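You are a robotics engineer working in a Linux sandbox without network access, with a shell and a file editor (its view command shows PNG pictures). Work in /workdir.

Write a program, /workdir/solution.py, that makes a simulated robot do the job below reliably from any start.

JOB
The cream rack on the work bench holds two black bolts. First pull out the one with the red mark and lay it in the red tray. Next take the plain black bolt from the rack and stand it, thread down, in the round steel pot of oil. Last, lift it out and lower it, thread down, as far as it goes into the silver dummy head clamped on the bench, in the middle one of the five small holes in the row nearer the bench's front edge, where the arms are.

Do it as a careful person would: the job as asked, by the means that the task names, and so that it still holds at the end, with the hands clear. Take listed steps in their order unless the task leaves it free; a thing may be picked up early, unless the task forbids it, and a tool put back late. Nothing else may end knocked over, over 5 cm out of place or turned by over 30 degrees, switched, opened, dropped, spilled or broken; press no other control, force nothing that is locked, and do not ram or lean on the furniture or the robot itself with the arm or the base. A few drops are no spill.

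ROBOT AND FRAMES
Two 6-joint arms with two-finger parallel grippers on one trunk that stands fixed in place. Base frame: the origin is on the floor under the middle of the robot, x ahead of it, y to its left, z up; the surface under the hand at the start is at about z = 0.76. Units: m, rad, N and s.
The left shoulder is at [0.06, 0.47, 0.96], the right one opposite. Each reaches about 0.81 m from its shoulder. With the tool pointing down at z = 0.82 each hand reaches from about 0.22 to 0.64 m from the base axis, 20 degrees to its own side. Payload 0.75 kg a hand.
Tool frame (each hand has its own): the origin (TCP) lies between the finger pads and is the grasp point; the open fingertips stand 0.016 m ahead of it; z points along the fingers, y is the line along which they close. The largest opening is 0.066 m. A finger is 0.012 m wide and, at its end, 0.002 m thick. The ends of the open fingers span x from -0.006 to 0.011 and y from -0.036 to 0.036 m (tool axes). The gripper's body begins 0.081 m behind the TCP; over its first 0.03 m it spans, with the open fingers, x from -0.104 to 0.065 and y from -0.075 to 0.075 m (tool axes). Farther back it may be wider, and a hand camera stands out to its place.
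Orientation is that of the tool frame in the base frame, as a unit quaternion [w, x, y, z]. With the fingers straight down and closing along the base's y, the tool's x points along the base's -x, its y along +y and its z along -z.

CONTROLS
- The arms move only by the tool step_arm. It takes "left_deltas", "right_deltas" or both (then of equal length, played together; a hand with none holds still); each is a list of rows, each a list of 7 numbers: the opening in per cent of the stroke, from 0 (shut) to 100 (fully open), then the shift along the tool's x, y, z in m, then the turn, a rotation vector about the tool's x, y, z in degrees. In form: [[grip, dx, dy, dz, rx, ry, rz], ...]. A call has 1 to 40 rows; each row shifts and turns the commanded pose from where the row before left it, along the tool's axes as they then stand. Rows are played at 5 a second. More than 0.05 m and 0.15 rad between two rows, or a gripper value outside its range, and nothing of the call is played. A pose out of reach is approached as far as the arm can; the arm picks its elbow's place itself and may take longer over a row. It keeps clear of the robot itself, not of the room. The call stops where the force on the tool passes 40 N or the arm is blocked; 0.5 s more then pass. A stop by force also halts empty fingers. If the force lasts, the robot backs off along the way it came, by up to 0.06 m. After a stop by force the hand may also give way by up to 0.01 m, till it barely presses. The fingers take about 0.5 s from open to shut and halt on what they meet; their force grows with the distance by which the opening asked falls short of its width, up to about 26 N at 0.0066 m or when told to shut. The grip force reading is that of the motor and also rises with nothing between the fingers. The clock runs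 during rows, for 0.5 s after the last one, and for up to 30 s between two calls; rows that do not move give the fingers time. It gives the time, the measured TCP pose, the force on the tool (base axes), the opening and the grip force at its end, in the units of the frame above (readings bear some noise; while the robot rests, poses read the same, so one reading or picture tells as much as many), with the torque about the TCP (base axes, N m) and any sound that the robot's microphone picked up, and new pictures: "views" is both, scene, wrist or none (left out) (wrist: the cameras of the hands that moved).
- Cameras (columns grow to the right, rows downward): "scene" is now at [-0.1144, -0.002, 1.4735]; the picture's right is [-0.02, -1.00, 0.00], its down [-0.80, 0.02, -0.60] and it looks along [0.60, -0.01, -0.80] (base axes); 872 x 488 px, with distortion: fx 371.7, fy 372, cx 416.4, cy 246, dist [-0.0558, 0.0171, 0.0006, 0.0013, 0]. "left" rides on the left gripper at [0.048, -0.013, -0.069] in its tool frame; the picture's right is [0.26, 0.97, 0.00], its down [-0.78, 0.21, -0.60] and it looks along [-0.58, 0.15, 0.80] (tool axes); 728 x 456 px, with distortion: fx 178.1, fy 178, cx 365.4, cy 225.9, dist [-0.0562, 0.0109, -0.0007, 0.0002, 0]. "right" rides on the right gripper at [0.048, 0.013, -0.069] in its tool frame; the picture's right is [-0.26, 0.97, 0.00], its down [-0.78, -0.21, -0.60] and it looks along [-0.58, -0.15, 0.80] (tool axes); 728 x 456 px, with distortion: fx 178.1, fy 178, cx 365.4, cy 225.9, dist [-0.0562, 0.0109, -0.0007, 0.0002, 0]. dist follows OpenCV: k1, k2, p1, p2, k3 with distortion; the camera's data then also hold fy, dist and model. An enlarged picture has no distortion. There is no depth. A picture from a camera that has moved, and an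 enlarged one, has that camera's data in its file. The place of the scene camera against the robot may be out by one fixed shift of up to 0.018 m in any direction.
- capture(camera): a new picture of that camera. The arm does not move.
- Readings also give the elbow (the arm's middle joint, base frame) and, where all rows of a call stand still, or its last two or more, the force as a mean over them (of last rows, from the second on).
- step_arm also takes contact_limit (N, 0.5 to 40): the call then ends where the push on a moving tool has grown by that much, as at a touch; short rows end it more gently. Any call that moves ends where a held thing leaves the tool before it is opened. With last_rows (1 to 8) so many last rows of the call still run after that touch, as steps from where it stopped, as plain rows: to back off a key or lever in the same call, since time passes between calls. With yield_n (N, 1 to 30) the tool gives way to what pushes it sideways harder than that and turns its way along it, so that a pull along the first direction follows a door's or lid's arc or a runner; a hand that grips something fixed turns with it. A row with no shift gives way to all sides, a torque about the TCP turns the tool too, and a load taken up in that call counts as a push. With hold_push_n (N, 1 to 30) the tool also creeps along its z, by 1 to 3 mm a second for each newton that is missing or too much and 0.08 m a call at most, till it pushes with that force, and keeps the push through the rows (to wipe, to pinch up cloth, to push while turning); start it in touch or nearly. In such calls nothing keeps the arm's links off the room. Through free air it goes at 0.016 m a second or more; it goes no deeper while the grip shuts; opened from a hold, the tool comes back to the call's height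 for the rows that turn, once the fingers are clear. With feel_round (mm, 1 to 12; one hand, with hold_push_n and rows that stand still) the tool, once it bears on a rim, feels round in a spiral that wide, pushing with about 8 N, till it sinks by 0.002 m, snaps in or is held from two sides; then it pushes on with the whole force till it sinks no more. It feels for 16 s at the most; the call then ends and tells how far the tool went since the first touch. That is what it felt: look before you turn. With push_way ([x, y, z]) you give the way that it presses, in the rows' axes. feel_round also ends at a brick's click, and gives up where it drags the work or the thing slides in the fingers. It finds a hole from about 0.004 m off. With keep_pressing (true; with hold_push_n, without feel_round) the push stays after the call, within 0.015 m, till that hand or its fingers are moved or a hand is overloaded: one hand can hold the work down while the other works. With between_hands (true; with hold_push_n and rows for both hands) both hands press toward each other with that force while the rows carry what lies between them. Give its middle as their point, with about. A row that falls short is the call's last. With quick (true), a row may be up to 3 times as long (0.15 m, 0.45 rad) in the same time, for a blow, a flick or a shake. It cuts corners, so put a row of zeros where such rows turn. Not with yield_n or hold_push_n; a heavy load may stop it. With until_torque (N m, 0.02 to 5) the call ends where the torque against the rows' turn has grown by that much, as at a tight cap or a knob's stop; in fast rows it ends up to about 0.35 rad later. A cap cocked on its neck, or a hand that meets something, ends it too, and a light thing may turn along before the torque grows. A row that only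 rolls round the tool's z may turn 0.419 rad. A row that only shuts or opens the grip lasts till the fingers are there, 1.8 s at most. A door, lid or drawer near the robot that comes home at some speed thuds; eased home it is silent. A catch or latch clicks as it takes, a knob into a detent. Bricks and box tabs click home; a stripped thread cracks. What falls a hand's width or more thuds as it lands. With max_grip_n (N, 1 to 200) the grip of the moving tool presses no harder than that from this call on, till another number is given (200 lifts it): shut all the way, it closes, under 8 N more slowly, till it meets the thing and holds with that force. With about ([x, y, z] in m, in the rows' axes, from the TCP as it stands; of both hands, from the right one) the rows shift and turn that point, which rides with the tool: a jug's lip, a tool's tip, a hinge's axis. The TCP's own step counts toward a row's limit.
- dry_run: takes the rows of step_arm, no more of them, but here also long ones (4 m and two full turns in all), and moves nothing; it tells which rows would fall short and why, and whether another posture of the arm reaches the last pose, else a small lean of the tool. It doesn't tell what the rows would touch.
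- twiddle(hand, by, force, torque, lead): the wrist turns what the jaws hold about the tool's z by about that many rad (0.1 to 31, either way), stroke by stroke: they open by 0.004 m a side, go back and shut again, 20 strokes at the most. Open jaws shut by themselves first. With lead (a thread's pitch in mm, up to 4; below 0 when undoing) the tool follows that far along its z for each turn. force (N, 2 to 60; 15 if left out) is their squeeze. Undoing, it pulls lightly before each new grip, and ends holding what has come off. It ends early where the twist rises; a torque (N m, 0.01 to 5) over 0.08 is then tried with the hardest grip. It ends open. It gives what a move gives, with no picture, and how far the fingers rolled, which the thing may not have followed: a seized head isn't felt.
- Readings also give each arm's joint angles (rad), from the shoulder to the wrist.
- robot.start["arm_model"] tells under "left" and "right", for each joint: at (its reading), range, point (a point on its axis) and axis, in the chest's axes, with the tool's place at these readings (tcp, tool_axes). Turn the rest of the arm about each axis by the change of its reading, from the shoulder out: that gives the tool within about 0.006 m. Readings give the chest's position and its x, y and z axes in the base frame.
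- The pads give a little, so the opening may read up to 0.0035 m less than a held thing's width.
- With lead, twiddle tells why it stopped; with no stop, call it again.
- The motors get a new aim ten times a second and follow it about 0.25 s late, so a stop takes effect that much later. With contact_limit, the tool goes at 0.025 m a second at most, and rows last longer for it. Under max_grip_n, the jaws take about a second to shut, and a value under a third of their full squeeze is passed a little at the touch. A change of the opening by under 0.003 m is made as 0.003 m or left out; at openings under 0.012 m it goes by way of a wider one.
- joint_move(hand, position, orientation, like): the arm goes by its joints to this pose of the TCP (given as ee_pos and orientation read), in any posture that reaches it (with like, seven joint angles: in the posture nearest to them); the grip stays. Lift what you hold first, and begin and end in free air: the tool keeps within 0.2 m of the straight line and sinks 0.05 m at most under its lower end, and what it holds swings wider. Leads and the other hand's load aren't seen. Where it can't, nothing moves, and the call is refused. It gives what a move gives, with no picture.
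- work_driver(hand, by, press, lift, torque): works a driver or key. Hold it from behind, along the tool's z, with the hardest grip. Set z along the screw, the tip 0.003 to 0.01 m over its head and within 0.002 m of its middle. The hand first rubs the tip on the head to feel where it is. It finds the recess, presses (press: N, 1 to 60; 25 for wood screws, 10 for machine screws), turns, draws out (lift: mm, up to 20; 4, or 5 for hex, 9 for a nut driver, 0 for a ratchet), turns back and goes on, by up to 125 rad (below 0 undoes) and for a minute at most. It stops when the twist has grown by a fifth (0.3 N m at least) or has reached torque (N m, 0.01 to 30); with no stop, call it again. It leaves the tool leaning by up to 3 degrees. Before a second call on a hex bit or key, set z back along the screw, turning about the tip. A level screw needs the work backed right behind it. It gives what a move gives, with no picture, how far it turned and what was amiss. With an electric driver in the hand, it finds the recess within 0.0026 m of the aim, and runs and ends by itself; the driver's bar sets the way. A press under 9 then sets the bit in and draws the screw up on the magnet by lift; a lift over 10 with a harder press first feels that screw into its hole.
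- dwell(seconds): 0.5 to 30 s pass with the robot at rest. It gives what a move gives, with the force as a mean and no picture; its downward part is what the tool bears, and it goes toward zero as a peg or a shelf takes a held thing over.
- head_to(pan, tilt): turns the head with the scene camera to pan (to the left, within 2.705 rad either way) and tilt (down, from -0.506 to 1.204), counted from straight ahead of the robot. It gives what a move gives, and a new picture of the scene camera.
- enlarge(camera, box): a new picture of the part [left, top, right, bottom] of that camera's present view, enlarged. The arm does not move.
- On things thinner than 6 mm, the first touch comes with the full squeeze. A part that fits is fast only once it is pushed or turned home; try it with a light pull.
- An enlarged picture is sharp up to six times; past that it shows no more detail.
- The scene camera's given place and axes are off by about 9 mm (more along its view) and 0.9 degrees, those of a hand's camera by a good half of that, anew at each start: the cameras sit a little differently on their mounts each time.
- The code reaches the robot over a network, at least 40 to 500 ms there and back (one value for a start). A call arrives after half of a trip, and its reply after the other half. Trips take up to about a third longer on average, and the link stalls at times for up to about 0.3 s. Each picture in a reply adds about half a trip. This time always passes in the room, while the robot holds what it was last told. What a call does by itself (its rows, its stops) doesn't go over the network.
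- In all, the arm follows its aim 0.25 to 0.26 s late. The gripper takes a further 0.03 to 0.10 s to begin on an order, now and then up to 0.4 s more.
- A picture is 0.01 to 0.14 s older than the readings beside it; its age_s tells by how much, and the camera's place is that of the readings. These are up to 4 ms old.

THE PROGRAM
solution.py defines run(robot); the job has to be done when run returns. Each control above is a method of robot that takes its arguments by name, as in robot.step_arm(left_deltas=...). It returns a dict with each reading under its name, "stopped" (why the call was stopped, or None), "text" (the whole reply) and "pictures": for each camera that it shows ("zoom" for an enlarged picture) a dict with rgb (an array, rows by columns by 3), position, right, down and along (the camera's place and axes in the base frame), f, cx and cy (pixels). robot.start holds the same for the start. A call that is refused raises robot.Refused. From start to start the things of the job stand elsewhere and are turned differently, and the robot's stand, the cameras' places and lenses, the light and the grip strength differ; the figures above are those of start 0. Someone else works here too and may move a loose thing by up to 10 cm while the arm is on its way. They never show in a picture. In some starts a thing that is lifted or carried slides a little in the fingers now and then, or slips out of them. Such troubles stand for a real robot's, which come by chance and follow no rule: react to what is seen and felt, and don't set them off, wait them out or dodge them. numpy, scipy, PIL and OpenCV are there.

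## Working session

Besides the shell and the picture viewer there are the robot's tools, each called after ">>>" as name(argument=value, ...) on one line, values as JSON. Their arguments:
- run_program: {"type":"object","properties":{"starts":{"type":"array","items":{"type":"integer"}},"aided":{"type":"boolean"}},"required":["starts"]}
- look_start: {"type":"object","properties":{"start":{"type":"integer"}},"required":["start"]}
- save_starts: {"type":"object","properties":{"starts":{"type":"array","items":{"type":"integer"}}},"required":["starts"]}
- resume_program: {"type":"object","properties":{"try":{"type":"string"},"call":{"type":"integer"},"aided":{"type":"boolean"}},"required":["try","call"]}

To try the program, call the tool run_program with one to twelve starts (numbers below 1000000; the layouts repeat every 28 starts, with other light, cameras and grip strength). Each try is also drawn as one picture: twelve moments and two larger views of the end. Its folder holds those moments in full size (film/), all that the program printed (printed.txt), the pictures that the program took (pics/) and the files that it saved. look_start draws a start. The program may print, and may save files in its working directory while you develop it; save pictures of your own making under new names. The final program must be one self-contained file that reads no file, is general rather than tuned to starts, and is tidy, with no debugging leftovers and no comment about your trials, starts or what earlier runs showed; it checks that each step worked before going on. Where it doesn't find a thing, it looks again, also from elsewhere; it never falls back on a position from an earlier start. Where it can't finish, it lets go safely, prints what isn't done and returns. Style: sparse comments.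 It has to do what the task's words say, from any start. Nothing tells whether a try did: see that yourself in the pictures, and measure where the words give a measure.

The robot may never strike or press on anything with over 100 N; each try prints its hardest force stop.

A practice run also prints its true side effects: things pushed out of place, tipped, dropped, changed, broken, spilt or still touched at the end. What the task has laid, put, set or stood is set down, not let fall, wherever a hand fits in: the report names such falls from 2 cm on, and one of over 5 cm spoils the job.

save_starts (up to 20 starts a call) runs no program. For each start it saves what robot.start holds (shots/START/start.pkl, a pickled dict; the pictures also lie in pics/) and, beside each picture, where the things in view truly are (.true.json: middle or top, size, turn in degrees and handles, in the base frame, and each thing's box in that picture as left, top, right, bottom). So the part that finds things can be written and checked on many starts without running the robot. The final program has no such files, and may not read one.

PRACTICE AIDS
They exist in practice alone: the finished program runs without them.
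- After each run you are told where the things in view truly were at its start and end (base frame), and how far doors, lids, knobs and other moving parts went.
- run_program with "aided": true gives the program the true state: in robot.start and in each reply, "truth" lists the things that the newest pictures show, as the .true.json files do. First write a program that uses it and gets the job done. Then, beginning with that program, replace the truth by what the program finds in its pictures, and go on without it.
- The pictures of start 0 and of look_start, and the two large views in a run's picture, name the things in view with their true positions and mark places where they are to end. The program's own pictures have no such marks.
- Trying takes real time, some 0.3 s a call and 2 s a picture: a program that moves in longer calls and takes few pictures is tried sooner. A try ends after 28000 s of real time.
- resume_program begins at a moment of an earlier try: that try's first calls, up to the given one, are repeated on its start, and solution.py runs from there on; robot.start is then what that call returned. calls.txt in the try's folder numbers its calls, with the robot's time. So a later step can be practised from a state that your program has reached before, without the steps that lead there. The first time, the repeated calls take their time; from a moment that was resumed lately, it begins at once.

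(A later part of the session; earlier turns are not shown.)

```bash
cd /workdir; cat src/d_cell.py src/e_plan.py
```

```text
# ---------------------------------------------------------------- the cell

class Cell:
    """The robot with what it knows of the bench."""

    # Where the hands go to be calibrated: place from the head, swerve, pitch and roll in degrees.
    SHOWS = ((-0.22, 0.08, 0.16, 0, 85, 0), (-0.25, 0.1, 0.14, 20, 75, 55), (-0.1, 0.0, 0.15, -15, 50, -40),
             (-0.22, -0.02, 0.13, 25, 30, 10), (-0.3, -0.19, 0.13, 35, 55, 0), (-0.26, 0.06, 0.18, -10, 80, -55),
             (-0.25, 0.17, 0.11, -10, 35, 0), (-0.18, 0.05, 0.15, 0, 60, 30), (-0.3, 0.12, 0.15, 10, 70, 0))

    def __init__(self, robot):
        self.robot = robot
        self.reply = robot.start
        self.cal = Calibration()
        self.arms = {hand: Arm(self, hand) for hand in HANDS}
        self.lens = {name: View(name, picture) for name, picture in robot.start['pictures'].items()}
        self.mount = {hand: inverse(forward(hand, arm.q)) @ self.lens[hand].reading for hand, arm in self.arms.items()}
        self.tray = self.pot = self.bare_bench = None
        self.bolts = {}

    def call(self, control, **arguments):
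        self.reply = getattr(self.robot, control)(**arguments)
        for arm in self.arms.values():
            arm.read()
        return self.reply['stopped'] or ('out of reach' if 'out of reach' in self.reply['text'] else None)

    def joints(self, camera):
        return self.arms[camera].q if camera in self.arms else None

    def placed(self, view):
        view.pose = self.cal.camera(view.camera, view.reading, self.joints(view.camera))
        return view

    def turn_head(self, pan, tilt):
        self.call('head_to', pan=pan, tilt=tilt)
        self.lens['scene'] = View('scene', self.reply['pictures']['scene'])
        return self.placed(self.lens['scene'])

    def aimed(self, camera):
        """The camera's lens at its present pose."""
        if camera in self.arms:
            self.lens[camera].reading = forward(camera, self.arms[camera].q) @ self.mount[camera]
        return self.placed(self.lens[camera])

    def look(self, camera, points=None, margin=0.02):
        """A new picture, enlarged round the points if they fill only a part of it."""
        picture = None
        if points is not None:
            lens = self.aimed(camera)
            points = np.reshape(points, (-1, 3))
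            size = np.array(lens.grey.shape[::-1])
            pixels, pad = lens.project(points), margin * lens.scale(points)[:, None]
            low, high = np.clip((pixels - pad).min(0), 0, size), np.clip((pixels + pad).max(0), 0, size)
            half = size / 2 * max(((high - low) / size).max(), 1 / 6)
            if half[0] < 0.4 * size[0]:
                middle = np.clip((low + high) / 2, half, size - half)
                corners = np.r_[middle - half, middle + half].round().astype(int).tolist()
                picture = self.robot.enlarge(camera=camera, box=corners)['pictures']['zoom']
        view = self.placed(View(camera, picture or self.robot.capture(camera=camera)['pictures'][camera]))
        view.arms = [part for arm in self.arms.values() for part in arm.boxes()]
        return view

    def learn(self, view):
        return self.cal.learn(view, self.joints(view.camera))

    # Obstacles

    def fixtures(self):
        head, rack = self.cal.place('head'), self.cal.place('rack')
        room = np.eye(4)
        return [box(room, (-1, -2, 0), (2, 2, BENCH)),
                box(room, (-0.5, -0.7, 0), (0.185, 0.7, 0.835)),
                *(box(frame(SHOULDER[hand]), (-0.085, -0.085, -0.2), (0.085, 0.085, 0.03)) for hand in HANDS),
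                box(head, (-0.1, -0.245, -0.2), (0.12, 0.225, 0)),
                box(head, (-0.125, -0.25, -0.2), (-0.1, 0.25, -0.06)),
                box(head, (-0.125, -0.19, -0.2), (-0.085, -0.12, 0.014)),
                box(head, (-0.125, 0.15, -0.2), (-0.085, 0.25, 0.014)),
                box(head, (-0.19, 0.235, -0.2), (0.2, 0.8, -0.095)),
                box(head, (-0.15, 0.255, -0.2), (0.2, 0.8, 0.185)),
                box(rack, (-0.125, -0.044, -0.1), (0.125, 0.044, 0)),
                box(rack, (-0.125, -0.21, -0.1), (0.16, -0.075, 0.014)),
                box(rack, (-0.105, -0.21, -0.1), (0.16, -0.092, 0.026)),
                box(rack, (0.02, -0.21, -0.1), (0.16, -0.075, 0.07))]

    def furniture(self, pad=0.006):
        """Boxes round the fixtures, the tray and the pot, whose walls are padded."""
        boxes = self.fixtures()
        if self.tray is not None:
            x, y = TRAY_HALF
            for s in (-1, 1):
                boxes.append((self.tray @ frame((s * (x + pad / 2), 0, -0.03)), np.array([0.001 + pad, y + 1.5 * pad, 0.03])))
                boxes.append((self.tray @ frame((0, s * (y + pad / 2), -0.03)), np.array([x + 1.5 * pad, 0.001 + pad, 0.03])))
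            boxes.append(box(self.tray, (-x, -y, -0.1), (x, y, TRAY_FLOOR - TRAY_RIM)))
        if self.pot is not None:
            wall = (POT_RADIUS - 0.001 - 2 * pad, -0.011, -0.1), (POT_RADIUS + 0.001, 0.011, 0)
            boxes += [box(self.pot @ spin, *wall) for spin in AZIMUTHS[::3]]
        return boxes

    def obstacles(self, hand=None, spare=None):
        """Boxes round all that this hand has to keep clear of; with no hand, the arms are left out."""
        boxes = self.furniture()
        for bolt in self.bolts.values():
            if bolt is not spare and not (bolt.holder and hand in (None, bolt.holder.hand)):
                boxes += bolt.boxes()
        return boxes + (self.arms[OTHER[hand]].boxes() if hand else [])

    def travel(self, arm, goal):
        """Bring the arm to that posture, round what is in the way."""
        boxes = self.obstacles(arm.hand)
        for _ in range(3):
            stops = next(filter(None, (route(arm, goal, boxes, margin) for margin in (0.025, 0.015, 0.007))), None)
            if stops is None:
                raise Trouble(f'the {arm.hand} arm has no free way')
            stop = arm.follow(stops)
            if not stop and np.abs(arm.q - goal).max() < 5 * DEG:
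                return arm.anchor(goal)
            if abs(arm.q[4]) < 8 * DEG:  # rows can stick where the wrist is straight
                arm.anchor(np.r_[arm.q[:4], 10 * DEG * np.sign(goal[4]), arm.q[5]])
            elif stop:
                break
            else:
                arm.anchor(arm.q)
        raise Trouble(f'the {arm.hand} arm was stopped on its way')

    def go(self, arm, T, near):
        self.travel(arm, self.cal.joints_for(arm.hand, T, near))

    def park(self, arm):
        if np.abs(arm.q - parking(arm.hand)).max() > 0.05:
            self.travel(arm, parking(arm.hand))

    def calibrate(self, arm):
        """Show the hand's camera the holes from several sides."""
        side = np.sign(SHOULDER[arm.hand][1])
        head = self.cal.place('head')
        learnt = 0
        for x, y, z, swerve, pitch, roll in self.SHOWS:
            p = apply(head, (x, y if side > 0 else -y - 0.15, z))
            T = pointing(p, bearing(arm.hand, p) + side * swerve * DEG, pitch * DEG, side * roll * DEG)
            q = min(postures(arm.hand, T), key=strain, default=None)
            if q is not None and clearance(arm_points(arm.hand, links(arm.hand, q), STROKE), self.obstacles(arm.hand)) > 0.035:
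                self.travel(arm, q)
                self.call('dwell', seconds=0.5)
                learnt += self.learn(self.look(arm.hand))
            if learnt == 7:
                break
        if learnt < 3:
            raise Trouble(f"the {arm.hand} hand's camera does not find the holes")

    def survey(self):
        """Find the head and the rack with the scene camera."""
        for pan in (0.0, -0.25, 0.25):
            self.turn_head(pan, 0.85)
            views = [self.look('scene', [(0.42, y, 0.83), (0.8, y, 0.87)], 0.03) for y in (-0.25, 0.12)]
            found = {name: find_pattern(views, name, top) for name, top in (('head', HEAD_TOP), ('rack', RACK_TOP))}
            if all(found.values()):
                break
        else:
            raise Trouble('the dummy head or the rack is not in sight')
        for name, top in (('head', HEAD_TOP), ('rack', RACK_TOP)):
            x, y, yaw = found[name]
            self.cal.x[self.cal.PART[name]] = x, y, top, yaw
        if not self.learn(self.look('scene', self.cal.holes()[:, :3], 0.03)):
            raise Trouble('the holes of the head and the rack cannot be measured')


# ---------------------------------------------------------------- planning

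class Bolt:
    """A bolt's frame has its origin at the tip and its z towards the head."""

    def __init__(self, name, pose):
        self.name, self.rest = name, pose
        self.holder = self.in_hand = None
        self.snug = self.lost = self.set_down = False

    @property
    def pose(self):
        return self.holder.tool @ self.in_hand if self.holder else self.rest

    @property
    def ends(self):
        return apply(self.pose, BOLT_ENDS)

    @property
    def lean(self):
        return np.arccos(min(self.pose[2, 2], 1))

    def let_go(self):
        self.rest = self.pose
        self.holder.held = None
        self.holder = None

    def boxes(self):
        parts = [] if self.lost else [(0.007, 0), (0.009, SHANK_LENGTH - 0.01)]
        return [box(self.pose, (-r, -r, low), (r, r, BOLT_LENGTH)) for r, low in parts]


BOLT_POINTS = lattice((-0.005, -0.005, 0), (0.005, 0.005, BOLT_LENGTH), 0.024)
AZIMUTHS = np.array([frame(R=turn(angle * DEG * UP)) for angle in range(0, 360, 10)])
OPENING = 0.028
Goal = namedtuple('Goal', 'poses lift opening sight taste', defaults=(OPENING, None, lambda T: 0.0))
Stance = namedtuple('Stance', 'cost hand in_hand tool q opening')


def lying(p, way):
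    """The frame of a bolt that lies on a level surface at p, with its head that way."""
    return pointing(p + 0.0075 * UP, np.arctan2(way[1], way[0]), -2 * DEG) @ frame(-BOLT_LENGTH / 2 * UP)


def grip_of(height, slant, ahead):
    """The bolt's frame in that of a tool which holds it so high over its tip, slanting towards the tip."""
    return inverse(pointing(height * UP, 0, slant) @ frame(-ahead * UP))


def backed(T, distance=0.05):
    return T @ frame(-distance * UP)


def strain(q):
    """How awkward a posture is."""
    return (max(0, 1 - abs(q[4]) / (28 * DEG)) * 2 + max(0, 1 - q[2] / (56 * DEG)) * 6
            + (q[3] / 2) ** 2 + (q[5] / 3) ** 2 + (q[4] / 2.5) ** 2
            + 6 * np.clip(0.25 - np.minimum(q - LOWEST, HIGHEST - q), 0, None).sum())


def refit(tool, in_hand, pose):
    """The tool pose nearest to this one that has the bolt at the pose."""
    x = pose[:3, :3].T @ (tool @ in_hand)[:3, 0]
    return pose @ frame(R=turn(np.arctan2(x[1], x[0]) * UP)) @ inverse(in_hand)


def grip_height(in_hand):
    return inverse(in_hand)[2, 3]


def best_stance(hand, grips, goal, boxes):
    """The best way to have the fingers on a bolt at the goal, with room to back off and to lift, or None.

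    Grips, and the goal's poses, come as pairs of a cost and a frame.
    """
    found = []
    for (grip_cost, in_hand), (pose_cost, pose) in itertools.product(grips, goal.poses):
        tools = pose @ AZIMUTHS @ inverse(in_hand)
        for T in tools[tools[:, 2, 2] < 0.1]:
            found += [(grip_cost + pose_cost + goal.taste(T), strain(q), in_hand, T, q) for q in postures(hand, T)]
    best = None
    for cost, awkward, in_hand, T, q in sorted(found, key=lambda f: f[0] + f[1]):
        if best and cost + awkward > best.cost:
            break
        way = [q] + [posture_near(hand, end, q) for end in (backed(T), shifted(T, goal.lift / 2), shifted(T, goal.lift))]
        if any(w is None or w[4] * np.sign(q[4]) < 11 * DEG or np.abs(w - q).max() > 0.8 for w in way):
            continue
        room = 0.02
        for w in way:
            if room > 0:
                points = arm_points(hand, links(hand, w), goal.opening)
                room = min(room, clearance(points, boxes))
        cost += max(map(strain, way)) + 3 * (1 - room / 0.02) ** 2
        if goal.sight is not None:
            eye, target = goal.sight
            cost += 4 * max(0, 1 - np.linalg.norm(np.cross(points - eye, unit(target - eye)), axis=1).min() / 0.04)
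        if room > 0 and (best is None or cost < best.cost):
            best = Stance(cost, hand, in_hand, T, q, goal.opening)
    return best


def parking(hand):
    p = np.array([0.29, 0.42 * np.sign(SHOULDER[hand][1]), 1.1])
    return posture_near(hand, pointing(p, bearing(hand, p), 80 * DEG), np.zeros(6))


def route(arm, goal, boxes, margin):
    """Postures by way of which the arm, with what it holds, swings to the goal that clear of the boxes, or None."""
    hand, start = arm.hand, arm.q

    def survey(q):
        frames = arm.cell.cal.links(hand, q)
        points = arm_points(hand, frames, max(arm.width, arm.opening))
        if arm.held:
            points = np.vstack([points, apply(frames[2] @ arm.held.in_hand, BOLT_POINTS)])
        return frames[2][:3, 3], clearance(points, boxes)

    ends = [survey(start), survey(goal)]

    def clear(q):
        p, room = survey(q)
        return room > min(margin, *(0.7 * min(r, 2 * r) - 0.001 + 10 * margin * np.linalg.norm(p - e) for e, r in ends))

    def length(a, b):
        return np.linalg.norm((a - b) * [0.7, 0.7, 0.5, 0.2, 0.25, 0.15])

    stops = [start, goal, parking(hand)]
    for q, rise, back in itertools.product((start, goal), (0.05, 0.12, 0.2), (0, 0.08)):
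        stops.append(posture_near(hand, backed(shifted(forward(hand, q), rise * UP), back), q))
    random = np.random.default_rng(0)
    stops += [np.clip(q + random.normal(0, 0.4, 6), LOWEST + 0.1, HIGHEST - 0.1) for q in (start, goal) * 10]
    stops = stops[:2] + [q for q in stops[2:] if q is not None and clear(q)]

    @functools.cache
    def free(i, j):
        parts = np.linspace(0, 1, int(length(stops[i], stops[j]) / 0.02) + 3)[1:-1]
        return all(clear(stops[i] + k * (stops[j] - stops[i])) for k in random.permutation(parts))

    chains = [(0, *middle, 1) for n in range(4) for middle in itertools.permutations(range(2, len(stops)), n)
              if n < 3 or middle[1] == 2]
    for chain in sorted(chains, key=lambda c: sum(length(stops[i], stops[j]) + 0.03 for i, j in zip(c, c[1:]))):
        if all(free(i, j) for i, j in zip(chain, chain[1:])):
            return [stops[i] for i in chain[1:]]
    return None
```

```bash
cd /workdir; cat src/b_see.py
```

```text
# ---------------------------------------------------------------- finding things

def fit_patch(view, colour, level, outline, guesses, least_area):
    """Fit an outline to each patch of a colour on the bench. Gives the parameters of the best fit, or None.

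    The outline gives, for parameters and rays, how far outside the thing each ray passes.
    """
    scale = view.scale(view.on_level([view.centre], level))[0]
    step = max(1, int(0.0015 * scale))
    bridge = int(0.02 * scale / step)
    rows, columns = np.mgrid[:colour.shape[0]:step, :colour.shape[1]:step]
    pixels = np.stack([columns, rows], -1)
    rays = view.rays(pixels).reshape(*rows.shape, 3)
    points = view.on_level(pixels, level).reshape(rays.shape)
    seen = view.sees(points) & (np.abs(points - BENCH_MIDDLE) < BENCH_HALF).all(-1)
    coloured = (colour[::step, ::step] & seen).astype(np.uint8)
    count, labels = cv2.connectedComponents(cv2.dilate(coloured, np.ones((bridge, bridge), np.uint8)))
    labels *= coloured
    best, found = 0.75, None
    for label in range(1, count):
        inside = points[labels == label]
        area = len(inside) * (step / view.scale(inside[0])) ** 2
        if area < least_area:
            continue
        patch = cv2.fillConvexPoly(np.zeros(rows.shape), cv2.convexHull(pixels[labels == label] // step), 1)
        middle = inside.mean(0)
        near = seen & (np.linalg.norm(points - middle, axis=-1) < np.linalg.norm(inside - middle, axis=1).max() + 0.05)
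        for guess in guesses(middle):
            for softness in (0.006, 0.0015):
                guess = least_squares(lambda v: expit(-outline(v, rays[near]) / softness) - patch[near], guess,
                                      x_scale='jac', max_nfev=20).x
            drawn, shown = outline(guess, rays[near]) < 0, patch[near] > 0
            overlap = (drawn & shown).sum() / (drawn | shown).sum()
            if overlap > best and shown.sum() > 0.45 * (outline(guess, rays.reshape(-1, 3)) < 0).sum():
                best, found = overlap, guess
    return found


def crossing(view, rays, z):
    return view.eye[:2] + rays[:, :2] * (z - view.eye[2]) / np.minimum(rays[:, 2:], -0.02)


def find_tray(view):
    """The frame in the middle of the red tray's rim."""
    def outline(v, rays):
        spin = turn(v[2] * UP)[:2, :2]
        return np.min([(np.abs((crossing(view, rays, z) - v[:2]) @ spin) - TRAY_HALF + TRAY_DRAFT * (TRAY_RIM - z)).max(1)
                       for z in np.linspace(BENCH, TRAY_RIM, 6)], axis=0)

    red, green, blue = view.tones.transpose(2, 0, 1)
    found = fit_patch(view, red - np.maximum(green, blue) > 0.35, BENCH + 0.02, outline,
                      lambda p: [(*p[:2], yaw * DEG) for yaw in (0, 60, 120)], 0.006)
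    return None if found is None else frame((*found[:2], TRAY_RIM), turn(found[2] * UP))


def find_pot(view):
    """The frame in the middle of the pot's rim, from the part of the oil that shows inside it."""
    def outline(v, rays):
        return np.max([np.linalg.norm(crossing(view, rays, z) - v, axis=1) for z in (OIL_LEVEL, POT_RIM)], axis=0) - POT_RADIUS

    red, green, blue = view.tones.transpose(2, 0, 1)
    oil = (np.minimum(red, green) - blue > 0.2) & (green > -1) | (view.rgb[..., :2].min(2) > 245)
    found = fit_patch(view, oil, OIL_LEVEL + 0.01, outline,
                      lambda p: [crossing(view, unit([p - view.eye]), (OIL_LEVEL + POT_RIM) / 2)[0]], 0.0006)
    return None if found is None else frame((*found, POT_RIM))


# Places along a bolt at which its outline is tested, and its radius there.
STATIONS = np.r_[np.linspace(0.005, 0.122, 19), 0.131, 0.137]
GIRTH = np.interp(STATIONS, [0.038, 0.04, 0.108, 0.114, 0.128, 0.131, 0.134], [48, 44, 44, 48, 48, 93, 80]) / 1e4


def bolt_evidence(view, tips, axes, slack, by_length=False):
    """For each supposed bolt, how well the picture shows its outline, and how much of that is in sight.

    By length, a foreshortened bolt counts for less, as is fair where the axes differ widely.
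    """
    middles = tips[:, None] + STATIONS[:, None] * axes[:, None]
    pixels = view.project(middles)
    slack = max(slack, 1.2 / np.median(view.scale(middles[:100, 10])))
    spokes = view.project(middles + 0.001 * unit(np.cross(axes, tips - view.eye))[:, None]) - pixels
    inner, outer = (1000 * r[:, None] * spokes for r in (np.maximum(GIRTH - 1.3 * slack, 0), GIRTH + slack))
    sides = [view.step(pixels + s * inner, pixels + s * outer, STATIONS) for s in (-1, 1)]
    seen = view.sees(middles, pixels)
    steel = np.where(STATIONS > SHANK_LENGTH, 1, pick(view.steel, pixels))
    blank = expit((pick(view.tones, pixels)[..., 0] + 0.5) / 0.1) * np.exp(-(np.maximum(*sides) / 0.15) ** 2)
    evidence = ((steel * (0.4 * np.maximum(*sides) + 0.6 * np.minimum(*sides)) - 0.7 * np.maximum(blank, 0.5 - steel)) * seen).sum(1)
    sight = seen.sum(1)
    for end, way, radius in ((0, -1, 0.0037), (BOLT_LENGTH, 1, 0.0078)):
        point = tips + end * axes
        cosine = np.abs((unit(point - view.eye) * axes).sum(1, keepdims=True))
        stretch = way * axes / np.sqrt(np.maximum(1 - cosine ** 2, 0.04))
        inside, outside = (view.project(point + (radius * cosine + d) * stretch)[:, None] for d in (-1.5 * slack, 1.5 * slack))
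        seen = 2 * view.sees(point)
        evidence, sight = evidence + seen * view.step(inside, outside, np.array([end]))[:, 0], sight + seen
    sine = np.linalg.norm(np.cross(axes, unit(middles[:, 10] - view.eye)), axis=1)
    weight = np.minimum(2 * sine, 1) * (1.4 * sine if by_length else np.minimum(2 * sine, 1))
    return weight * evidence, weight * sight


def fit_bolt(views, supposed, guesses, by_length=False):
    """Breed the guesses, in m, till they fit the pictures. Gives the best tip and axis, and the evidence for them.

    Supposed turns guesses into tips, axes and how unlikely they are.
    """
    random, first = np.random.default_rng(0), guesses
    for slack in np.maximum(np.geomspace(0.003, 0.0003, 30), 0.0007):
        tips, axes, odds = supposed(guesses)
        evidence, sight = np.sum([np.hstack([bolt_evidence(view, tips[k:k + 20000], axes[k:k + 20000], slack, by_length)
                                             for k in range(0, len(tips), 20000)]) for view in views], axis=0)
        best = np.argsort(odds + 0.15 * sight - evidence)[:100]
        a, b, c = guesses[best][random.integers(100, size=(3, 1500))]
        stride, jitter = random.uniform(0, 1, (2, 1500, 1)) ** 2
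        young = a + stride * (b - c) + 2 * jitter * random.normal(0, slack, a.shape)
        young = np.where(random.uniform(size=a.shape) < 0.06, random.choice(first, len(a)), young)
        guesses = np.vstack([guesses[best], young])
    best = best[:30]
    return tips[best].mean(0), unit(axes[best].mean(0)), evidence[best].mean(), sight[best].mean()


def measure_bolt(views, prior, spread):
    """The frame of a bolt that is near the prior one, or None.

    The spread is that of the shift of its middle, in its own axes, and of its two leans.
    """
    lever = BOLT_LENGTH / 2
    spread = np.array(spread) * [1, 1, 1, lever, lever]

    def supposed(d):
        axes = unit(np.c_[d[:, 3:], np.full(len(d), lever)])
        return apply(prior, d[:, :3] + lever * (UP - axes)), axes @ prior[:3, :3].T, np.log1p((d / spread) ** 2 / 3).sum(1)

    tip, axis, evidence, sight = fit_bolt(views, supposed, spread * np.random.default_rng(0).standard_t(4, (40000, 5)))
    measure_bolt.last = evidence, sight
    if evidence < max(3.5, 0.3 * sight):
        return None
    y = unit(prior[:3, 1] - axis * (prior[:3, 1] @ axis))
    return frame(tip, np.column_stack([np.cross(y, axis), y, axis]))


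def fit_fallen(views, supposed, guesses):
    tip, axis, evidence, sight = fit_bolt(views, supposed, guesses, by_length=True)
    fit_fallen.last = evidence, sight
    if evidence < max(3.5 * len(views), 0.3 * sight):
        return None
    return along(tip, axis)


def fit_leaning(views, pot):
    """The frame of a bolt that leans on the pot's rim, thread down, or None."""
    def supposed(guesses):
        tips, rim = guesses[:, :3], (POT_RADIUS - 0.001) * unit(guesses[:, 3:])
        axes = unit(np.c_[rim, np.zeros(len(rim))] - tips)
        axes = unit(np.c_[rim, np.zeros(len(rim))] + 0.0044 * unit(UP - axes * axes[:, 2:]) - tips)
        room = np.c_[POT_RADIUS - 0.005 - np.hypot(*tips.T[:2]), tips[:, 2] + POT_RIM - POT_FLOOR - 0.002] / 0.002
        return apply(pot, tips), axes, room.min(1) ** 2 + 0.3 * np.log1p(room ** 2).sum(1)

    random, count = np.random.default_rng(0), 60000
    tips = (POT_RADIUS - 0.005) * flat(random.uniform(0, 2 * np.pi, count)) * np.minimum(random.uniform(0, 4, (count, 1)), 1)
    tips[:, 2] = POT_FLOOR - POT_RIM + 0.002 + np.maximum(random.uniform(-0.08, 0.04, count), 0)
    return fit_fallen(views, supposed, np.c_[tips, POT_RADIUS * flat(random.uniform(0, 2 * np.pi, count))[:, :2]])


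def floor_under(points, boxes):
    floor = np.full(len(points), BENCH)
    for T, half in boxes:
        top = T[2, 3] + half[2]
        over = (np.abs((points - T[:3, 3]) @ T[:3, :2]) < half[:2]).all(1) & (points[:, 2] > top - 0.01)
        floor = np.where(over, np.maximum(floor, top), floor)
    return floor


def settled(pose, eye, boxes):
    """The frame of a bolt that nearly lies flat, moved along the rays from the eye till it does."""
    ends = apply(pose, BOLT_ENDS)
    levels = floor_under(ends.mean(0, keepdims=True), boxes) + (0.0047, 0.0095)
    if np.abs(ends[:, 2] - levels).max() > 0.011:
        return pose
    tip, head = eye + (ends - eye) * ((levels - eye[2]) / (ends[:, 2] - eye[2]))[:, None]
    return along((tip + head - BOLT_LENGTH * unit(head - tip)) / 2, unit(head - tip))


def fit_resting(views, guesses, boxes):
    """The frame of a bolt that rests on the boxes, or None. Each guess holds its two ends."""
    def supposed(ends):
        tips, heads = ends[:, :3], ends[:, 3:]
        axes = unit(heads - tips)
        lower = np.where(axes[:, 2:] > 0, tips, heads)
        odds = np.log1p(((lower[:, 2] - floor_under(lower, boxes) - 0.005) / 0.005) ** 2)
        odds += np.clip(4 * axes[:, 2], 0, 0.5) + np.clip(-4 * axes[:, 2], 0, 1.2)
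        odds += ((np.linalg.norm(heads - tips, axis=1) - BOLT_LENGTH) / 0.01) ** 2
        odds += 10 * (np.abs(lower - BENCH_MIDDLE) > BENCH_HALF).any(1)
        return (tips + heads - BOLT_LENGTH * axes) / 2, axes, odds

    return fit_fallen(views, supposed, guesses)


def spot_bolt(view, boxes):
    """The frame of the most bolt-like dark bar in the view, or None. Its distance is a guess."""
    random, count = np.random.default_rng(0), 200000
    width = int(0.02 * view.scale(view.on_level([view.centre], BENCH))[0])
    rows, columns = np.nonzero(cv2.morphologyEx(view.tones[..., 0], cv2.MORPH_BLACKHAT, np.ones((width, width))) * view.steel > 0.25)
    rays = view.rays(np.c_[columns, rows])
    ground = view.eye + rays * (ray_lengths(view.eye, rays, boxes)[:, None] - 0.005)
    shown = np.flatnonzero(view.sees(ground) & (np.abs(ground - BENCH_MIDDLE) < BENCH_HALF).all(1))
    if len(shown) < 0.3 * width ** 2:
        return None
    chosen = random.choice(shown, count)
    rise = random.uniform(0, np.pi / 2, (count, 1)) * (random.uniform(size=(count, 1)) < 0.6)
    ways = np.cos(rise) * flat(random.uniform(0, 2 * np.pi, count)) + np.sin(rise) * UP
    part = random.uniform(0, BOLT_LENGTH, (count, 1)) * ways
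    height = np.where(random.uniform(size=count) < 0.6, BENCH + 0.005, ground[chosen, 2]) + part[:, 2]
    lower = view.eye + rays[chosen] * ((height - view.eye[2]) / rays[chosen, 2])[:, None] - part
    upper = lower + BOLT_LENGTH * ways
    return fit_resting([view], np.where(random.uniform(size=(count, 1)) < 0.6, np.c_[lower, upper], np.c_[upper, lower]), boxes)


def triangulate_bolt(views, eye, ends, boxes):
    """The frame of a bolt whose ends, either way round, lie about on the rays from the eye through these."""
    random = np.random.default_rng(0)
    rays = unit(ends - eye)
    guesses = eye + rays * (BENCH + 0.2 * random.uniform(size=(300000, 2, 1)) ** 3 - eye[2]) / rays[:, 2:]
    guesses += random.normal(0, 0.002, guesses.shape) + random.normal(0, 0.01, (len(guesses), 2, 1)) * unit(ends[1] - ends[0])
    guesses = guesses[np.abs(np.linalg.norm(guesses[:, 1] - guesses[:, 0], axis=1) - BOLT_LENGTH) < 0.005][:30000]
    return fit_resting(views, np.vstack([guesses, guesses[:, ::-1]]).reshape(-1, 6), boxes)


def band_redness(view, pose):
    """How red the side of the bolt's head is."""
    band = apply(pose, 0.0075 * flat(np.linspace(0, 2 * np.pi, 48))[:, None] + np.linspace(0.133, 0.139, 4)[:, None] * UP)
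    facing = (band - apply(pose, 0.136 * UP)) @ unit(view.eye - pose[:3, 3]) > 0
    red, green, blue = pick(view.tones, view.project(band))[facing].T
    return np.percentile(red - np.maximum(green, blue), 70)
```

```bash
cd /workdir; cat src/b_cal.py; cat dev/mk.sh dev/go.sh dev/drop.sh dev/tracing.py dev/wrap.py
```

```text
# ---------------------------------------------------------------- pictures

class View:
    """A picture with its camera's pose: x to the right, y down, z along the view."""

    def __init__(self, camera, picture):
        self.camera = camera
        self.rgb = np.asarray(picture['rgb'])
        self.grey = self.rgb.mean(2).astype(np.float32)
        self.f = np.array([picture['f'], picture.get('fy', picture['f'])], float)
        self.centre = np.array([picture['cx'], picture['cy']], float)
        self.dist = np.array(picture.get('dist', np.zeros(5)), float)
        U, _, V = np.linalg.svd(np.column_stack([picture['right'], picture['down'], picture['along']]))
        self.reading = frame(picture['position'], U @ V)
        self.pose = self.reading
        self.arms = []
        self.screen([], [])

    @property
    def eye(self):
        return self.pose[:3, 3]

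    def project(self, points, pose=None):
        pose = self.pose if pose is None else pose
        d = (np.asarray(points) - pose[:3, 3]) @ pose[:3, :3]
        depth = np.maximum(d[..., 2], 0.3 * np.hypot(d[..., 0], d[..., 1]) + 1e-6)
        x, y = d[..., 0] / depth, d[..., 1] / depth
        k1, k2, p1, p2, k3 = self.dist
        r2 = x * x + y * y
        k = 1 + r2 * (k1 + r2 * (k2 + r2 * k3))
        return np.stack([x * k + 2 * p1 * x * y + p2 * (r2 + 2 * x * x),
                         y * k + 2 * p2 * x * y + p1 * (r2 + 2 * y * y)], -1) * self.f + self.centre

    def rays(self, pixels):
        K = np.array([[self.f[0], 0, self.centre[0]], [0, self.f[1], self.centre[1]], [0, 0, 1]])
        xy = cv2.undistortPointsIter(np.array(pixels, float).reshape(-1, 1, 2), K, self.dist, None, None,
                                     (cv2.TERM_CRITERIA_COUNT, 30, 0)).reshape(-1, 2)
        return unit(np.c_[xy, np.ones(len(xy))]) @ self.pose[:3, :3].T

    def on_level(self, pixels, z):
        rays = self.rays(pixels)
        return self.eye + rays * (z - self.eye[2]) / np.minimum(rays[:, 2:], -0.02)

    def scale(self, points):
        """Pixels per metre at the points."""
        return self.f[0] / np.maximum((np.asarray(points) - self.eye) @ self.pose[:3, 2], 0.02)

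    def shows(self, points, border=0):
        uv = self.project(points)
        return ((uv >= border) & (uv <= np.array(self.grey.shape[::-1]) - 1 - border)).all(-1)

    def tones(self):
        """Logarithm of the colours, with the picture's usual grey as zero."""
        tones = np.log(blurred(self.rgb.astype(np.float32), 0.7) + 15)
        pale = (self.grey > np.percentile(self.grey, 40)) & (np.ptp(tones, axis=2) < 0.35)
        return tones - np.median(tones[pale] if pale.any() else tones[0], axis=0)

    def steel(self):
        """How well each pixel's colour suits a bolt, from 0 to 1: grey, or amber with oil."""
        return expit((0.25 - np.abs(self.tones @ np.float32([-0.75, 1, -0.25]))) / 0.04)

    def keep_changes(self, earlier):
        """Rule out bolts where an earlier view from the same place looks the same."""
        pixels = np.moveaxis(np.mgrid[:self.grey.shape[0], :self.grey.shape[1]][::-1], 0, -1)
        before = pick(earlier.tones, earlier.project(self.on_level(pixels, BENCH)).reshape(pixels.shape))
        change = blurred(self.tones, 0.7 * self.f[0] / earlier.f[0]) - before
        change = np.abs(change - np.median(change, axis=(0, 1))).max(2)
        self.steel = self.steel * expit((change - 0.2) / 0.04)
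        return self

    def screen(self, solid, dark):
        """Note what hides things: solid boxes what lies behind them, dark ones and the arms all along the ray."""
        rows, columns = np.mgrid[2:self.grey.shape[0] + 2:4, 2:self.grey.shape[1] + 2:4]
        rays = self.rays(np.stack([columns, rows], -1))
        free = np.where(ray_lengths(self.eye, rays, dark + self.arms) < 9, 0, ray_lengths(self.eye, rays, solid))
        self.free = np.pad(free.reshape(rows.shape), 1)
        return self

    def sees(self, points, pixels=None):
        pixels = self.project(points) if pixels is None else pixels
        cell = np.clip(pixels // 4 + 1, 0, np.array(self.free.shape[::-1]) - 1).astype(int)
        return np.linalg.norm(points - self.eye, axis=-1) < self.free[cell[..., 1], cell[..., 0]]

    def step(self, inside, outside, stations):
        """How much these pairs of pixels look like a bolt's edge, from 0 to 1: dark steel, or thread amber with oil."""
        red, green, blue = np.moveaxis(pick(self.tones, outside) - pick(self.tones, inside), -1, 0)
        step = np.maximum(np.maximum(red, green), blue)
        step = np.maximum(step, np.where(stations < THREAD_LENGTH, blue - red, np.where(stations > SHANK_LENGTH, -0.5, -0.2) * green))
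        return np.maximum(step, 0) / (np.abs(step) + 0.4)


def ray_lengths(eye, rays, boxes):
    lengths = np.full(len(rays), 9.0)
    for T, half in boxes:
        start, way = (eye - T[:3, 3]) @ T[:3, :3], rays @ T[:3, :3] + 1e-9
        near, far = ((s * half * np.sign(way) - start) / way for s in (-1, 1))
        near = near.max(1)
        lengths = np.where((near > 0.025) & (near < far.min(1)), np.minimum(lengths, near), lengths)
    return lengths


def sample(image, pixels):
    return map_coordinates(image, [pixels[..., 1], pixels[..., 0]], order=1, cval=np.nan)


def pick(image, pixels):
    return cv2.remap(image, pixels.astype(np.float32), None, cv2.INTER_LINEAR, borderMode=cv2.BORDER_REPLICATE)


def blurred(image, sigma):
    return cv2.GaussianBlur(image, (0, 0), max(sigma, 0.5))


def brightening_edges(grey, pixels, normals, reach):
    """Along each normal, the offset of the sharpest step from dark to bright, and its height."""
    offsets = np.arange(-reach - 1.5, reach + 1.51, 0.5)
    profile = np.nan_to_num(sample(grey, pixels[:, None] + offsets[:, None] * normals[:, None]), nan=-1e4)
    rise = profile[:, 4:] - profile[:, :-4]
    offsets = offsets[2:-2]
    peak = rise.argmax(1)
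    height = rise.max(1)
    weight = np.clip(rise - 0.6 * height[:, None], 1e-9, None) * (np.abs(offsets - offsets[peak, None]) < 2.1)
    sound = (profile.min(1) >= 0) & (peak > 0) & (peak < len(offsets) - 1)
    return weight @ offsets / weight.sum(1), np.where(sound, height, 0)


def dark_spots(view):
    """Dark ellipses on a bright ground, as column, row and long diameter."""
    grey = blurred(view.grey, 0.6)
    ring = np.linspace(0, 2 * np.pi, 16, endpoint=False)
    spots = []
    for level in (45, 65, 90, 120, 150):
        for outline in cv2.findContours((grey < level).astype(np.uint8), cv2.RETR_LIST, cv2.CHAIN_APPROX_NONE)[0]:
            area = -cv2.contourArea(outline, True)
            if len(outline) < 5 or area <= 0:
                continue
            middle, (short, long), angle = cv2.fitEllipse(outline)
            if not 2 < long < 400 or short < 0.15 * long:
                continue
            if abs(area / (np.pi * short * long / 4) - 1) > (0.1 if area > 40 else 0.35):
                continue
            around = np.c_[(0.6 * short + 2.5) * np.cos(ring), (0.6 * long + 2.5) * np.sin(ring)]
            outside = sample(grey, middle + around @ turn(angle * DEG * UP)[:2, :2].T)
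            inside = sample(grey, np.array([middle]))[0]
            if np.percentile(outside, 20) > max(1.5 * inside, 70):
                spots.append((abs(level - (inside + np.median(outside)) / 2), *middle, long + 1, short + 1))
    kept = []
    for _, u, v, long, short in sorted(spots):
        if all(np.hypot(u - k[0], v - k[1]) > 0.4 * short + 1.5 for k in kept):
            kept.append((u, v, long))
    return np.array(kept).reshape(-1, 3)


def find_pattern(views, name, height):
    """Middle and turn of the head's or the rack's hole pattern, wherever it lies on the bench."""
    holes = HOLES[name]
    seen, radii = [], []
    for view in views:
        spots = dark_spots(view)
        if len(spots):
            points = view.on_level(spots[:, :2], height)
            seen.append(points[:, 0] + 1j * points[:, 1])
            radii.append(spots[:, 2] / view.scale(points) / 2)
    if not seen:
        return None
    seen, radii = np.concatenate(seen), np.concatenate(radii)
    model = holes[:, 0] + 1j * holes[:, 1]
    alike = np.abs(np.log(radii / holes[:, 3:])) < 0.4
    best, found = 0.55 * len(holes), None
    for a, b in itertools.combinations(range(len(holes)), 2):
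        for i, j in itertools.product(np.flatnonzero(alike[a]), np.flatnonzero(alike[b])):
            spin = (seen[j] - seen[i]) / (model[b] - model[a])
            if abs(abs(spin) - 1) > 0.07:
                continue
            middle = seen[i] - spin * model[a]
            misses = np.where(alike, np.abs((middle + spin * model)[:, None] - seen), 1).min(1)
            score = np.exp(-(misses / 0.006) ** 2).sum()
            if score > best:
                best, found = score, (middle.real, middle.imag, np.angle(spin ** 2) / 2)
    return found


def match_spots(view, holes, doubt):
    """Pairs of hole and dark spot, for a camera whose direction is in doubt by that angle."""
    spots = dark_spots(view)
    if len(spots) < 3:
        return [], []
    seen, wanted = view.rays(spots[:, :2]), unit(holes[:, :3] - view.eye)
    ratio = spots[:, 2] / (2 * holes[:, 3] * view.scale(holes[:, :3]))[:, None]
    possible = (wanted @ seen.T > np.cos(doubt)) & (ratio > 0.55) & (ratio < 2.2)
    weight = np.where(holes[:, 3] > 0.01, 2, 1)
    best, pairs = 4.5, ([], [])
    for (a, i), (b, j) in itertools.combinations(zip(*np.nonzero(possible)), 2):
        apart = np.linalg.norm(wanted[a] - wanted[b])
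        if apart < 0.1 or abs(np.linalg.norm(seen[i] - seen[j]) - apart) > 0.1 * apart:
            continue
        spin = Rotation.align_vectors(wanted[[a, b]], seen[[i, j]])[0]
        misses = np.where(possible, np.linalg.norm(wanted[:, None] - spin.apply(seen), axis=2), 1)
        score = weight @ np.exp(-(misses.min(1) / 0.015) ** 2)
        if score > best and spin.magnitude() < doubt:
            hit = np.flatnonzero(misses.min(1) < 0.02)
            best, pairs = score, (hit, spots[misses.argmin(1)[hit], :2])
    return pairs


# ---------------------------------------------------------------- calibration

class Calibration:
    """A Kalman filter over the places of the head and the rack and the flaws of arms and cameras."""

    # Shift and tilt of the base, joint offsets, sag under load, link lengths, camera mount.
    ARM_SPREAD = np.r_[[0.003] * 3, [0.25 * DEG] * 2, np.array([0.7, 0.7, 1, 2, 2, 2]) * DEG,
                       np.array([0.05, 0.2, 0.3]) * DEG, [0.001] * 3, [0.004] * 3, [0.5 * DEG] * 3]
    PART = {'head': slice(0, 4), 'rack': slice(4, 8), 'scene': slice(8, 17),
            'right': slice(17, 40), 'left': slice(40, 63)}
    JITTER = np.r_[[0.0003] * 3, [0.05 * DEG] * 3]

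    def __init__(self):
        spread = np.r_[0.03, 0.03, 0.0003, 3 * DEG, 0.03, 0.03, 0.0003, 3 * DEG,
                       [0.007] * 3, [0.8 * DEG] * 3, [0.01] * 3, self.ARM_SPREAD, self.ARM_SPREAD]
        self.x = np.zeros(len(spread))
        self.cov = np.diag(spread ** 2)

    def place(self, name, x=None):
        four = (self.x if x is None else x)[self.PART[name]]
        return frame(four[:3], turn(four[3] * UP))

    def holes(self, x=None):
        return np.vstack([np.c_[apply(self.place(name, x), holes[:, :3]), holes[:, 3]] for name, holes in HOLES.items()])

    def joint_errors(self, hand, q, flaws):
        errors = flaws[5:11].copy()
        errors[[1, 2, 4]] += flaws[11:14] * gravity_load(hand, q)[[1, 2, 4]]
        return errors

    def links(self, hand, q, x=None):
        """True frames of the arm whose joints read q."""
        flaws = (self.x if x is None else x)[self.PART[hand]]
        base = frame(SHOULDER[hand] + flaws[:3], turn([*flaws[3:5], 0])) @ frame(-SHOULDER[hand])
        return [base @ T for T in links(hand, q + self.joint_errors(hand, q, flaws), flaws[14:17])]

    def joints_for(self, hand, T, near):
        """Joint readings at which the tool truly is at T."""
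        aim, q = T, near
        for _ in range(3):
            errors = self.joint_errors(hand, q, self.x[self.PART[hand]])
            q = posture_near(hand, aim, q + errors, 0)
            if q is None:
                raise Trouble('a pose is out of reach')
            q = q - errors
            aim = T @ inverse(self.links(hand, q)[2]) @ aim
        return q

    def camera(self, camera, reading, q, x=None):
        flaws = (self.x if x is None else x)[self.PART[camera]]
        if camera == 'scene':
            return shifted(reading @ nudge(flaws[:6]), flaws[6:])
        return self.links(camera, q, x)[2] @ inverse(forward(camera, q)) @ reading @ nudge(flaws[17:])

    def learn(self, view, q):
        """Fit the view's pose to the holes that it shows. Tells whether it showed enough of them."""
        before = self.camera(view.camera, view.reading, q)
        mean = np.r_[self.x[:8], np.zeros(6)]
        G = slopes(lambda x: np.r_[x[:8], gap(before, self.camera(view.camera, view.reading, q, x))], self.x)
        cov = G @ self.cov @ G.T + np.diag(np.r_[np.zeros(8), self.JITTER ** 2])
        root = np.linalg.cholesky(cov)

        def fit(misses, start):
            def residuals(w):
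                z = mean + root @ w
                e = misses(self.holes(z), before @ nudge(z[8:]))
                return np.r_[np.sign(e) * np.sqrt(2 * np.log1p(e * e / 2)), w]
            result = least_squares(residuals, start, x_scale='jac', max_nfev=30)
            view.pose = before @ nudge((mean + root @ result.x)[8:])
            return result

        view.pose = before
        holes = self.holes()
        shown = np.flatnonzero(view.shows(holes[:, :3]))
        if len(shown) < 3:
            return False
        spread = slopes(lambda z: unit(apply(inverse(before @ nudge(z[8:])), self.holes(z)[shown, :3])).ravel(), mean)
        doubt = 3 * np.linalg.norm((spread @ root).reshape(len(shown), -1), axis=1).max()
        w = np.zeros(14)
        if doubt * view.f[0] > 4:
            hit, pixels = match_spots(view, holes[shown], min(doubt + 0.02, 0.2))
            if len(hit) < 3:
                return False
            for noise in (0.03 * view.f[0], 0.006 * view.f[0]):
                w = fit(lambda h, T: (view.project(h[shown[hit], :3], T) - pixels).ravel() / noise, w).x
        for reach in (2.5, 1.5):
            owner, spoke, pixels, normals, noise = hole_edges(view, self.holes(mean + root @ w), reach)
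            if len(owner) < 30 or len(set(owner)) < 3:
                view.pose = before
                return False

            def rim_misses(holes, T):
                off = ((view.project(holes[owner, :3] + spoke, T) - pixels) * normals).sum(1)
                return (off - np.clip(off, -1.5, 1.5).mean()) / noise  # blur shifts all rims alike

            result = fit(rim_misses, w)
            w = result.x
        if np.median(np.abs(result.fun[:-14])) > 0.7 or np.abs(w).max() > 7:
            view.pose = before
            return False
        gain = self.cov @ G.T @ np.linalg.inv(root).T
        self.x = self.x + gain @ w
        self.cov = self.cov - gain @ (np.eye(14) - np.linalg.inv(result.jac.T @ result.jac)) @ gain.T
        return True


def hole_edges(view, holes, reach):
    """Measured points on the holes' rims, each with its hole and its offset from that hole's middle."""
    holes_shown = np.flatnonzero(view.shows(holes[:, :3], -40))
    counts = np.where(holes[holes_shown, 3] > 0.01, 32, 12)
    owner = np.repeat(holes_shown, counts)
    angle = np.concatenate([np.linspace(0, 2 * np.pi, n, endpoint=False) for n in counts])
    spoke = holes[owner, 3:] * flat(angle)
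    pixels = view.project(holes[owner, :3] + spoke)
    tangents = view.project(holes[owner, :3] + holes[owner, 3:] * flat(angle + 0.01)) - pixels
    normals = unit(np.c_[-tangents[:, 1], tangents[:, 0]] + 1e-12)
    scale = view.scale(holes[owner, :3])
    offset, height = brightening_edges(view.grey, pixels, normals, reach * max(1, 0.0006 * np.median(scale)))
    good = (height > 25) & view.sees(holes[owner, :3] + spoke + 0.004 * UP)
    pixels = pixels + offset[:, None] * normals
    return owner[good], spoke[good], pixels[good], normals[good], np.hypot(0.4, 0.00025 * scale[good])


#!/bin/bash
cd /workdir; cat src/[a-z]_*.py > dev/core.py
#!/bin/bash
# go.sh [RUN CALL]: write the dev stub
cd /workdir; bash dev/mk.sh
if [ -n "$1" ]; then R="wrap.Resume(robot,'$1',$2)"; else R=robot; fi
cat > solution.py <<F
import sys; sys.path.insert(0,'/workdir/dev')
import wrap, core, tracing
tracing.install()
def run(robot):
    core.run(wrap.Proxy($R))
F
#!/bin/bash
# drop.sh SEED: dev stub with one deliberate slip per run
cd /workdir; bash dev/mk.sh
cat > solution.py <<G
import sys; sys.path.insert(0,'/workdir/dev')
import wrap, core, tracing, numpy as np
tracing.install()
def run(robot):
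    r=np.random.default_rng([$1,int(robot.start['pictures']['scene']['rgb'].sum())])
    plan=str(r.choice(${2:-['lay_in_tray','lay_in_tray','stand_in_pot','set_in_head']})),round(r.uniform(0.1,1),2)
    print('drop plan',plan); tracing.drops(*plan)
    core.run(wrap.Dropper(robot))
G
"""Dev only: logs what the job does, against the truth where there is one."""
import core, wrap, traceback, time
from core import *
from wrap import log, mm, deg
def truth(c,b):
    t=getattr(c,'_truth',{}).get('red-marked reject bolt' if b.name.startswith('red') else 'head bolt')
    return '' if not t else 'truth(#%d) %s tilt %s'%(t[0],mm(t[1]['centre']),t[1]['tilt'])
def hook(cls,name,after,before=None):
    f=getattr(cls,name)
    def g(self,*a,**k):
        if before: before(self,*a,**k)
        r=f(self,*a,**k)
        if after: after(self,r,*a,**k)
        return r
    setattr(cls,name,g)
def N(c): return '#%d'%c.robot.n
def bs(b): return '%s centre %s tilt %s'%(b.name,mm(apply(b.pose,0.071*UP)),deg(np.arccos(np.clip(b.pose[2,2],-1,1))))+(' grip h %s slant %s ahead %s y %s'%(mm(grip_height(b.in_hand)),deg(np.arcsin(-b.in_hand[2,2])),mm(apply(b.in_hand,grip_height(b.in_hand)*UP)[2]),mm(b.in_hand[1,3])) if b.holder else '')
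def install(M=core):
    def seen(c,r,*a,**k):
        c.__dict__.setdefault('_truth',{}).update({x['name']:(c.robot.n,x) for x in c.robot.last.get('truth',[])})
    hook(M.Cell,'look',seen)
    def mv(tag):
        def f(a,r,T,*x,**k):
            s=''
            if a.held: s='tip miss %s'%mm(apply(a.tool,a.held.in_hand[:3,3])-apply(T,a.held.in_hand[:3,3]))
            log(N(a.cell),'  ',tag,a.hand,mm(a.tool[:3,3]),'miss',mm(a.tool[:3,3]-T[:3,3]),deg(rotvec(a.tool[:3,:3]@T[:3,:3].T)),s,'F',a.force.round(),r or '')
        return f
    hook(M.Arm,'glide',mv('glide')); hook(M.Arm,'ease',mv('ease'))
    hook(M.Arm,'grip',lambda a,r,o,**k:log(N(a.cell),'  grip',a.hand,o,'->',a.width))
    hook(M.Cell,'travel',lambda c,r,a,q:log(N(c),'  travel',a.hand,deg(a.q).round(),mm(a.tool[:3,3]).round()))
    hook(M.Cell,'learn',lambda c,r,v:log(N(c),'  learn',v.camera,r) if not r or c.bolts else None)
    hook(M.Handler,'measure',lambda c,r,b,*a,**k:log(N(c),'measure',r,np.round(M.measure_bolt.last,1),bs(b),truth(c,b)))
    def dump(c,bolt,views,spread=M.Handler.RESTING):
        import pickle,copy
        vs=[copy.copy(v) for v in views]
        for v in vs: v.__dict__.pop('tones',None)
        t=getattr(c,'_truth',{}).get('red-marked reject bolt' if bolt.name.startswith('red') else 'head bolt')
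        with open('probs.pkl','ab') as f: pickle.dump(dict(n=c.robot.n,views=vs,prior=bolt.pose,held=bool(bolt.holder),spread=spread,truth=t),f)
    hook(M.Handler,'measure',None,dump)
    hook(M.Handler,'seize',lambda c,r,b,s:log(N(c),'seized',bs(b)),lambda c,b,s:log(N(c),'seize',s.hand,'cost %.1f'%s.cost,'h',mm(grip_height(s.in_hand)),'slant',deg(np.arcsin(-s.in_hand[2,2])),'az',deg(np.arctan2(s.tool[1,2],s.tool[0,2])),deg(s.q).round()))
    hook(M.Job,'find',lambda c,r,n:log(N(c),'found',n,mm(getattr(c,n)[:2,3]),deg(np.arctan2(getattr(c,n)[1,0],getattr(c,n)[0,0])),[(x[0],x[1]['centre'],x[1]['yaw']) for k,x in c._truth.items() if k in ('red parts tray','steel oil pot') and n in k]))
    hook(M.Job,'find_bolts',lambda c,r:log(N(c),'bolts',[bs(b) for b in c.bolts.values()],'places',c.cal.x[:8]))
    for n in ('hand_over','pick_up','lay_in_tray','stand_in_pot','set_in_head'):
        hook(M.Job,n,None,lambda c,*a,n=n:log(N(c),'==',n,'t',c.reply['t']))
    fr=M.fit_fallen
    def g(views,*a):
        r=fr(views,*a); log('  fit_fallen',[v.camera for v in views],np.round(M.fit_fallen.last,1),None if r is None else mm(apply(r,BOLT_ENDS)).round().tolist()); return r
    M.fit_fallen=g
    hook(M.Handler,'search',lambda c,r,b:log(N(c),'searched',bs(b),truth(c,b)),lambda c,b:log(N(c),'== search',bs(b)))
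    br=M.band_redness
    def f(*a): r=br(*a); log('redness',round(float(r),2)); return r
    M.band_redness=f
    init=M.Trouble.__init__
    def tr(self,*a): init(self,*a); log('TROUBLE',*a) if 'out of reach' not in a[0] else None
    M.Trouble.__init__=tr
def drops(step,part,M=core):
    todo=[step]
    for n in ('lay_in_tray','stand_in_pot','set_in_head'):
        hook(M.Job,n,None,lambda c,*a,n=n:setattr(c,'_step',n))
    def arm(c,a,q):
        if a.held and todo and c._step==step: todo.pop(); c.robot.part=part
    hook(M.Cell,'travel',None,arm)
import sys, pickle, time, numpy as np
class Proxy:
    def __init__(s, robot):
        s._r=robot; s.start=robot.start; s.Refused=robot.Refused; s.n=0
        s.f=open('calls.pkl','wb'); pickle.dump(robot.start,s.f); s.last=robot.start
    def __getattr__(s,name):
        def call(**k):
            try: r=getattr(s._r,name)(**k)
            except s.Refused as e:
                pickle.dump((name,k,('refused',str(e))),s.f); s.f.flush(); log('REFUSED',name,e); raise
            s.n+=1; pickle.dump((name,k,r),s.f); s.f.flush(); s.last=r
            if r.get('stopped'): log('STOP #%d'%s.n,name,r['stopped'])
            return r
        return call
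_log=None
def log(*a):
    global _log
    if _log is None: _log=open('log.txt','w',buffering=1)
    print(*a,file=_log)
np.set_printoptions(suppress=True,linewidth=200,precision=4)
def load(run):
    f=open(f'/workdir/runs/{run}/calls.pkl','rb'); out=[]
    try:
        while True: out.append(pickle.load(f))
    except EOFError: pass
    return out[0],out[1:]
class Replay:
    class Refused(Exception): pass
    def __init__(s,run):
        s.start,s.calls=load(run); s.n=0
    def __getattr__(s,name):
        def call(**k):
            n,kk,r=s.calls[s.n]
            assert n==name,(s.n,n,name)
            if isinstance(r,tuple): s.calls.pop(s.n); raise s.Refused(r[1])
            s.n+=1; s.last=r
            return r
        return call

class Resume:
    """Replays the first n calls of a run, then goes on live."""
    def __init__(s,robot,run,n):
        s.rep=Replay(run); s.start=s.rep.start; s.Refused=s.rep.Refused=robot.Refused; s.robot=robot; s.upto=n
    def __getattr__(s,name):
        return getattr(s.rep if s.rep.n<s.upto else s.robot,name)
def deg(x): return (np.asarray(x)*180/np.pi).round(1)
def mm(x): return (np.asarray(x)*1000).round(1)

class Dropper(Proxy):
    """Dev only: opens the holding hand for a moment during a carry, as a slip would."""
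    part=None
    def step_arm(s,**k):
        key=next(x for x in k if x.endswith('_deltas')); rows=k[key]
        if s.part is not None:
            i=max(0,min(int(s.part*len(rows)),len(rows)-4)); s.part=None
            k=dict(k); k[key]=[[45 if i<=n<i+3 else 0,*r[1:]] for n,r in enumerate(rows)]
            log('DROP at call',s.n+1,key,i,len(rows))
        return Proxy.__getattr__(s,'step_arm')(**k)
```

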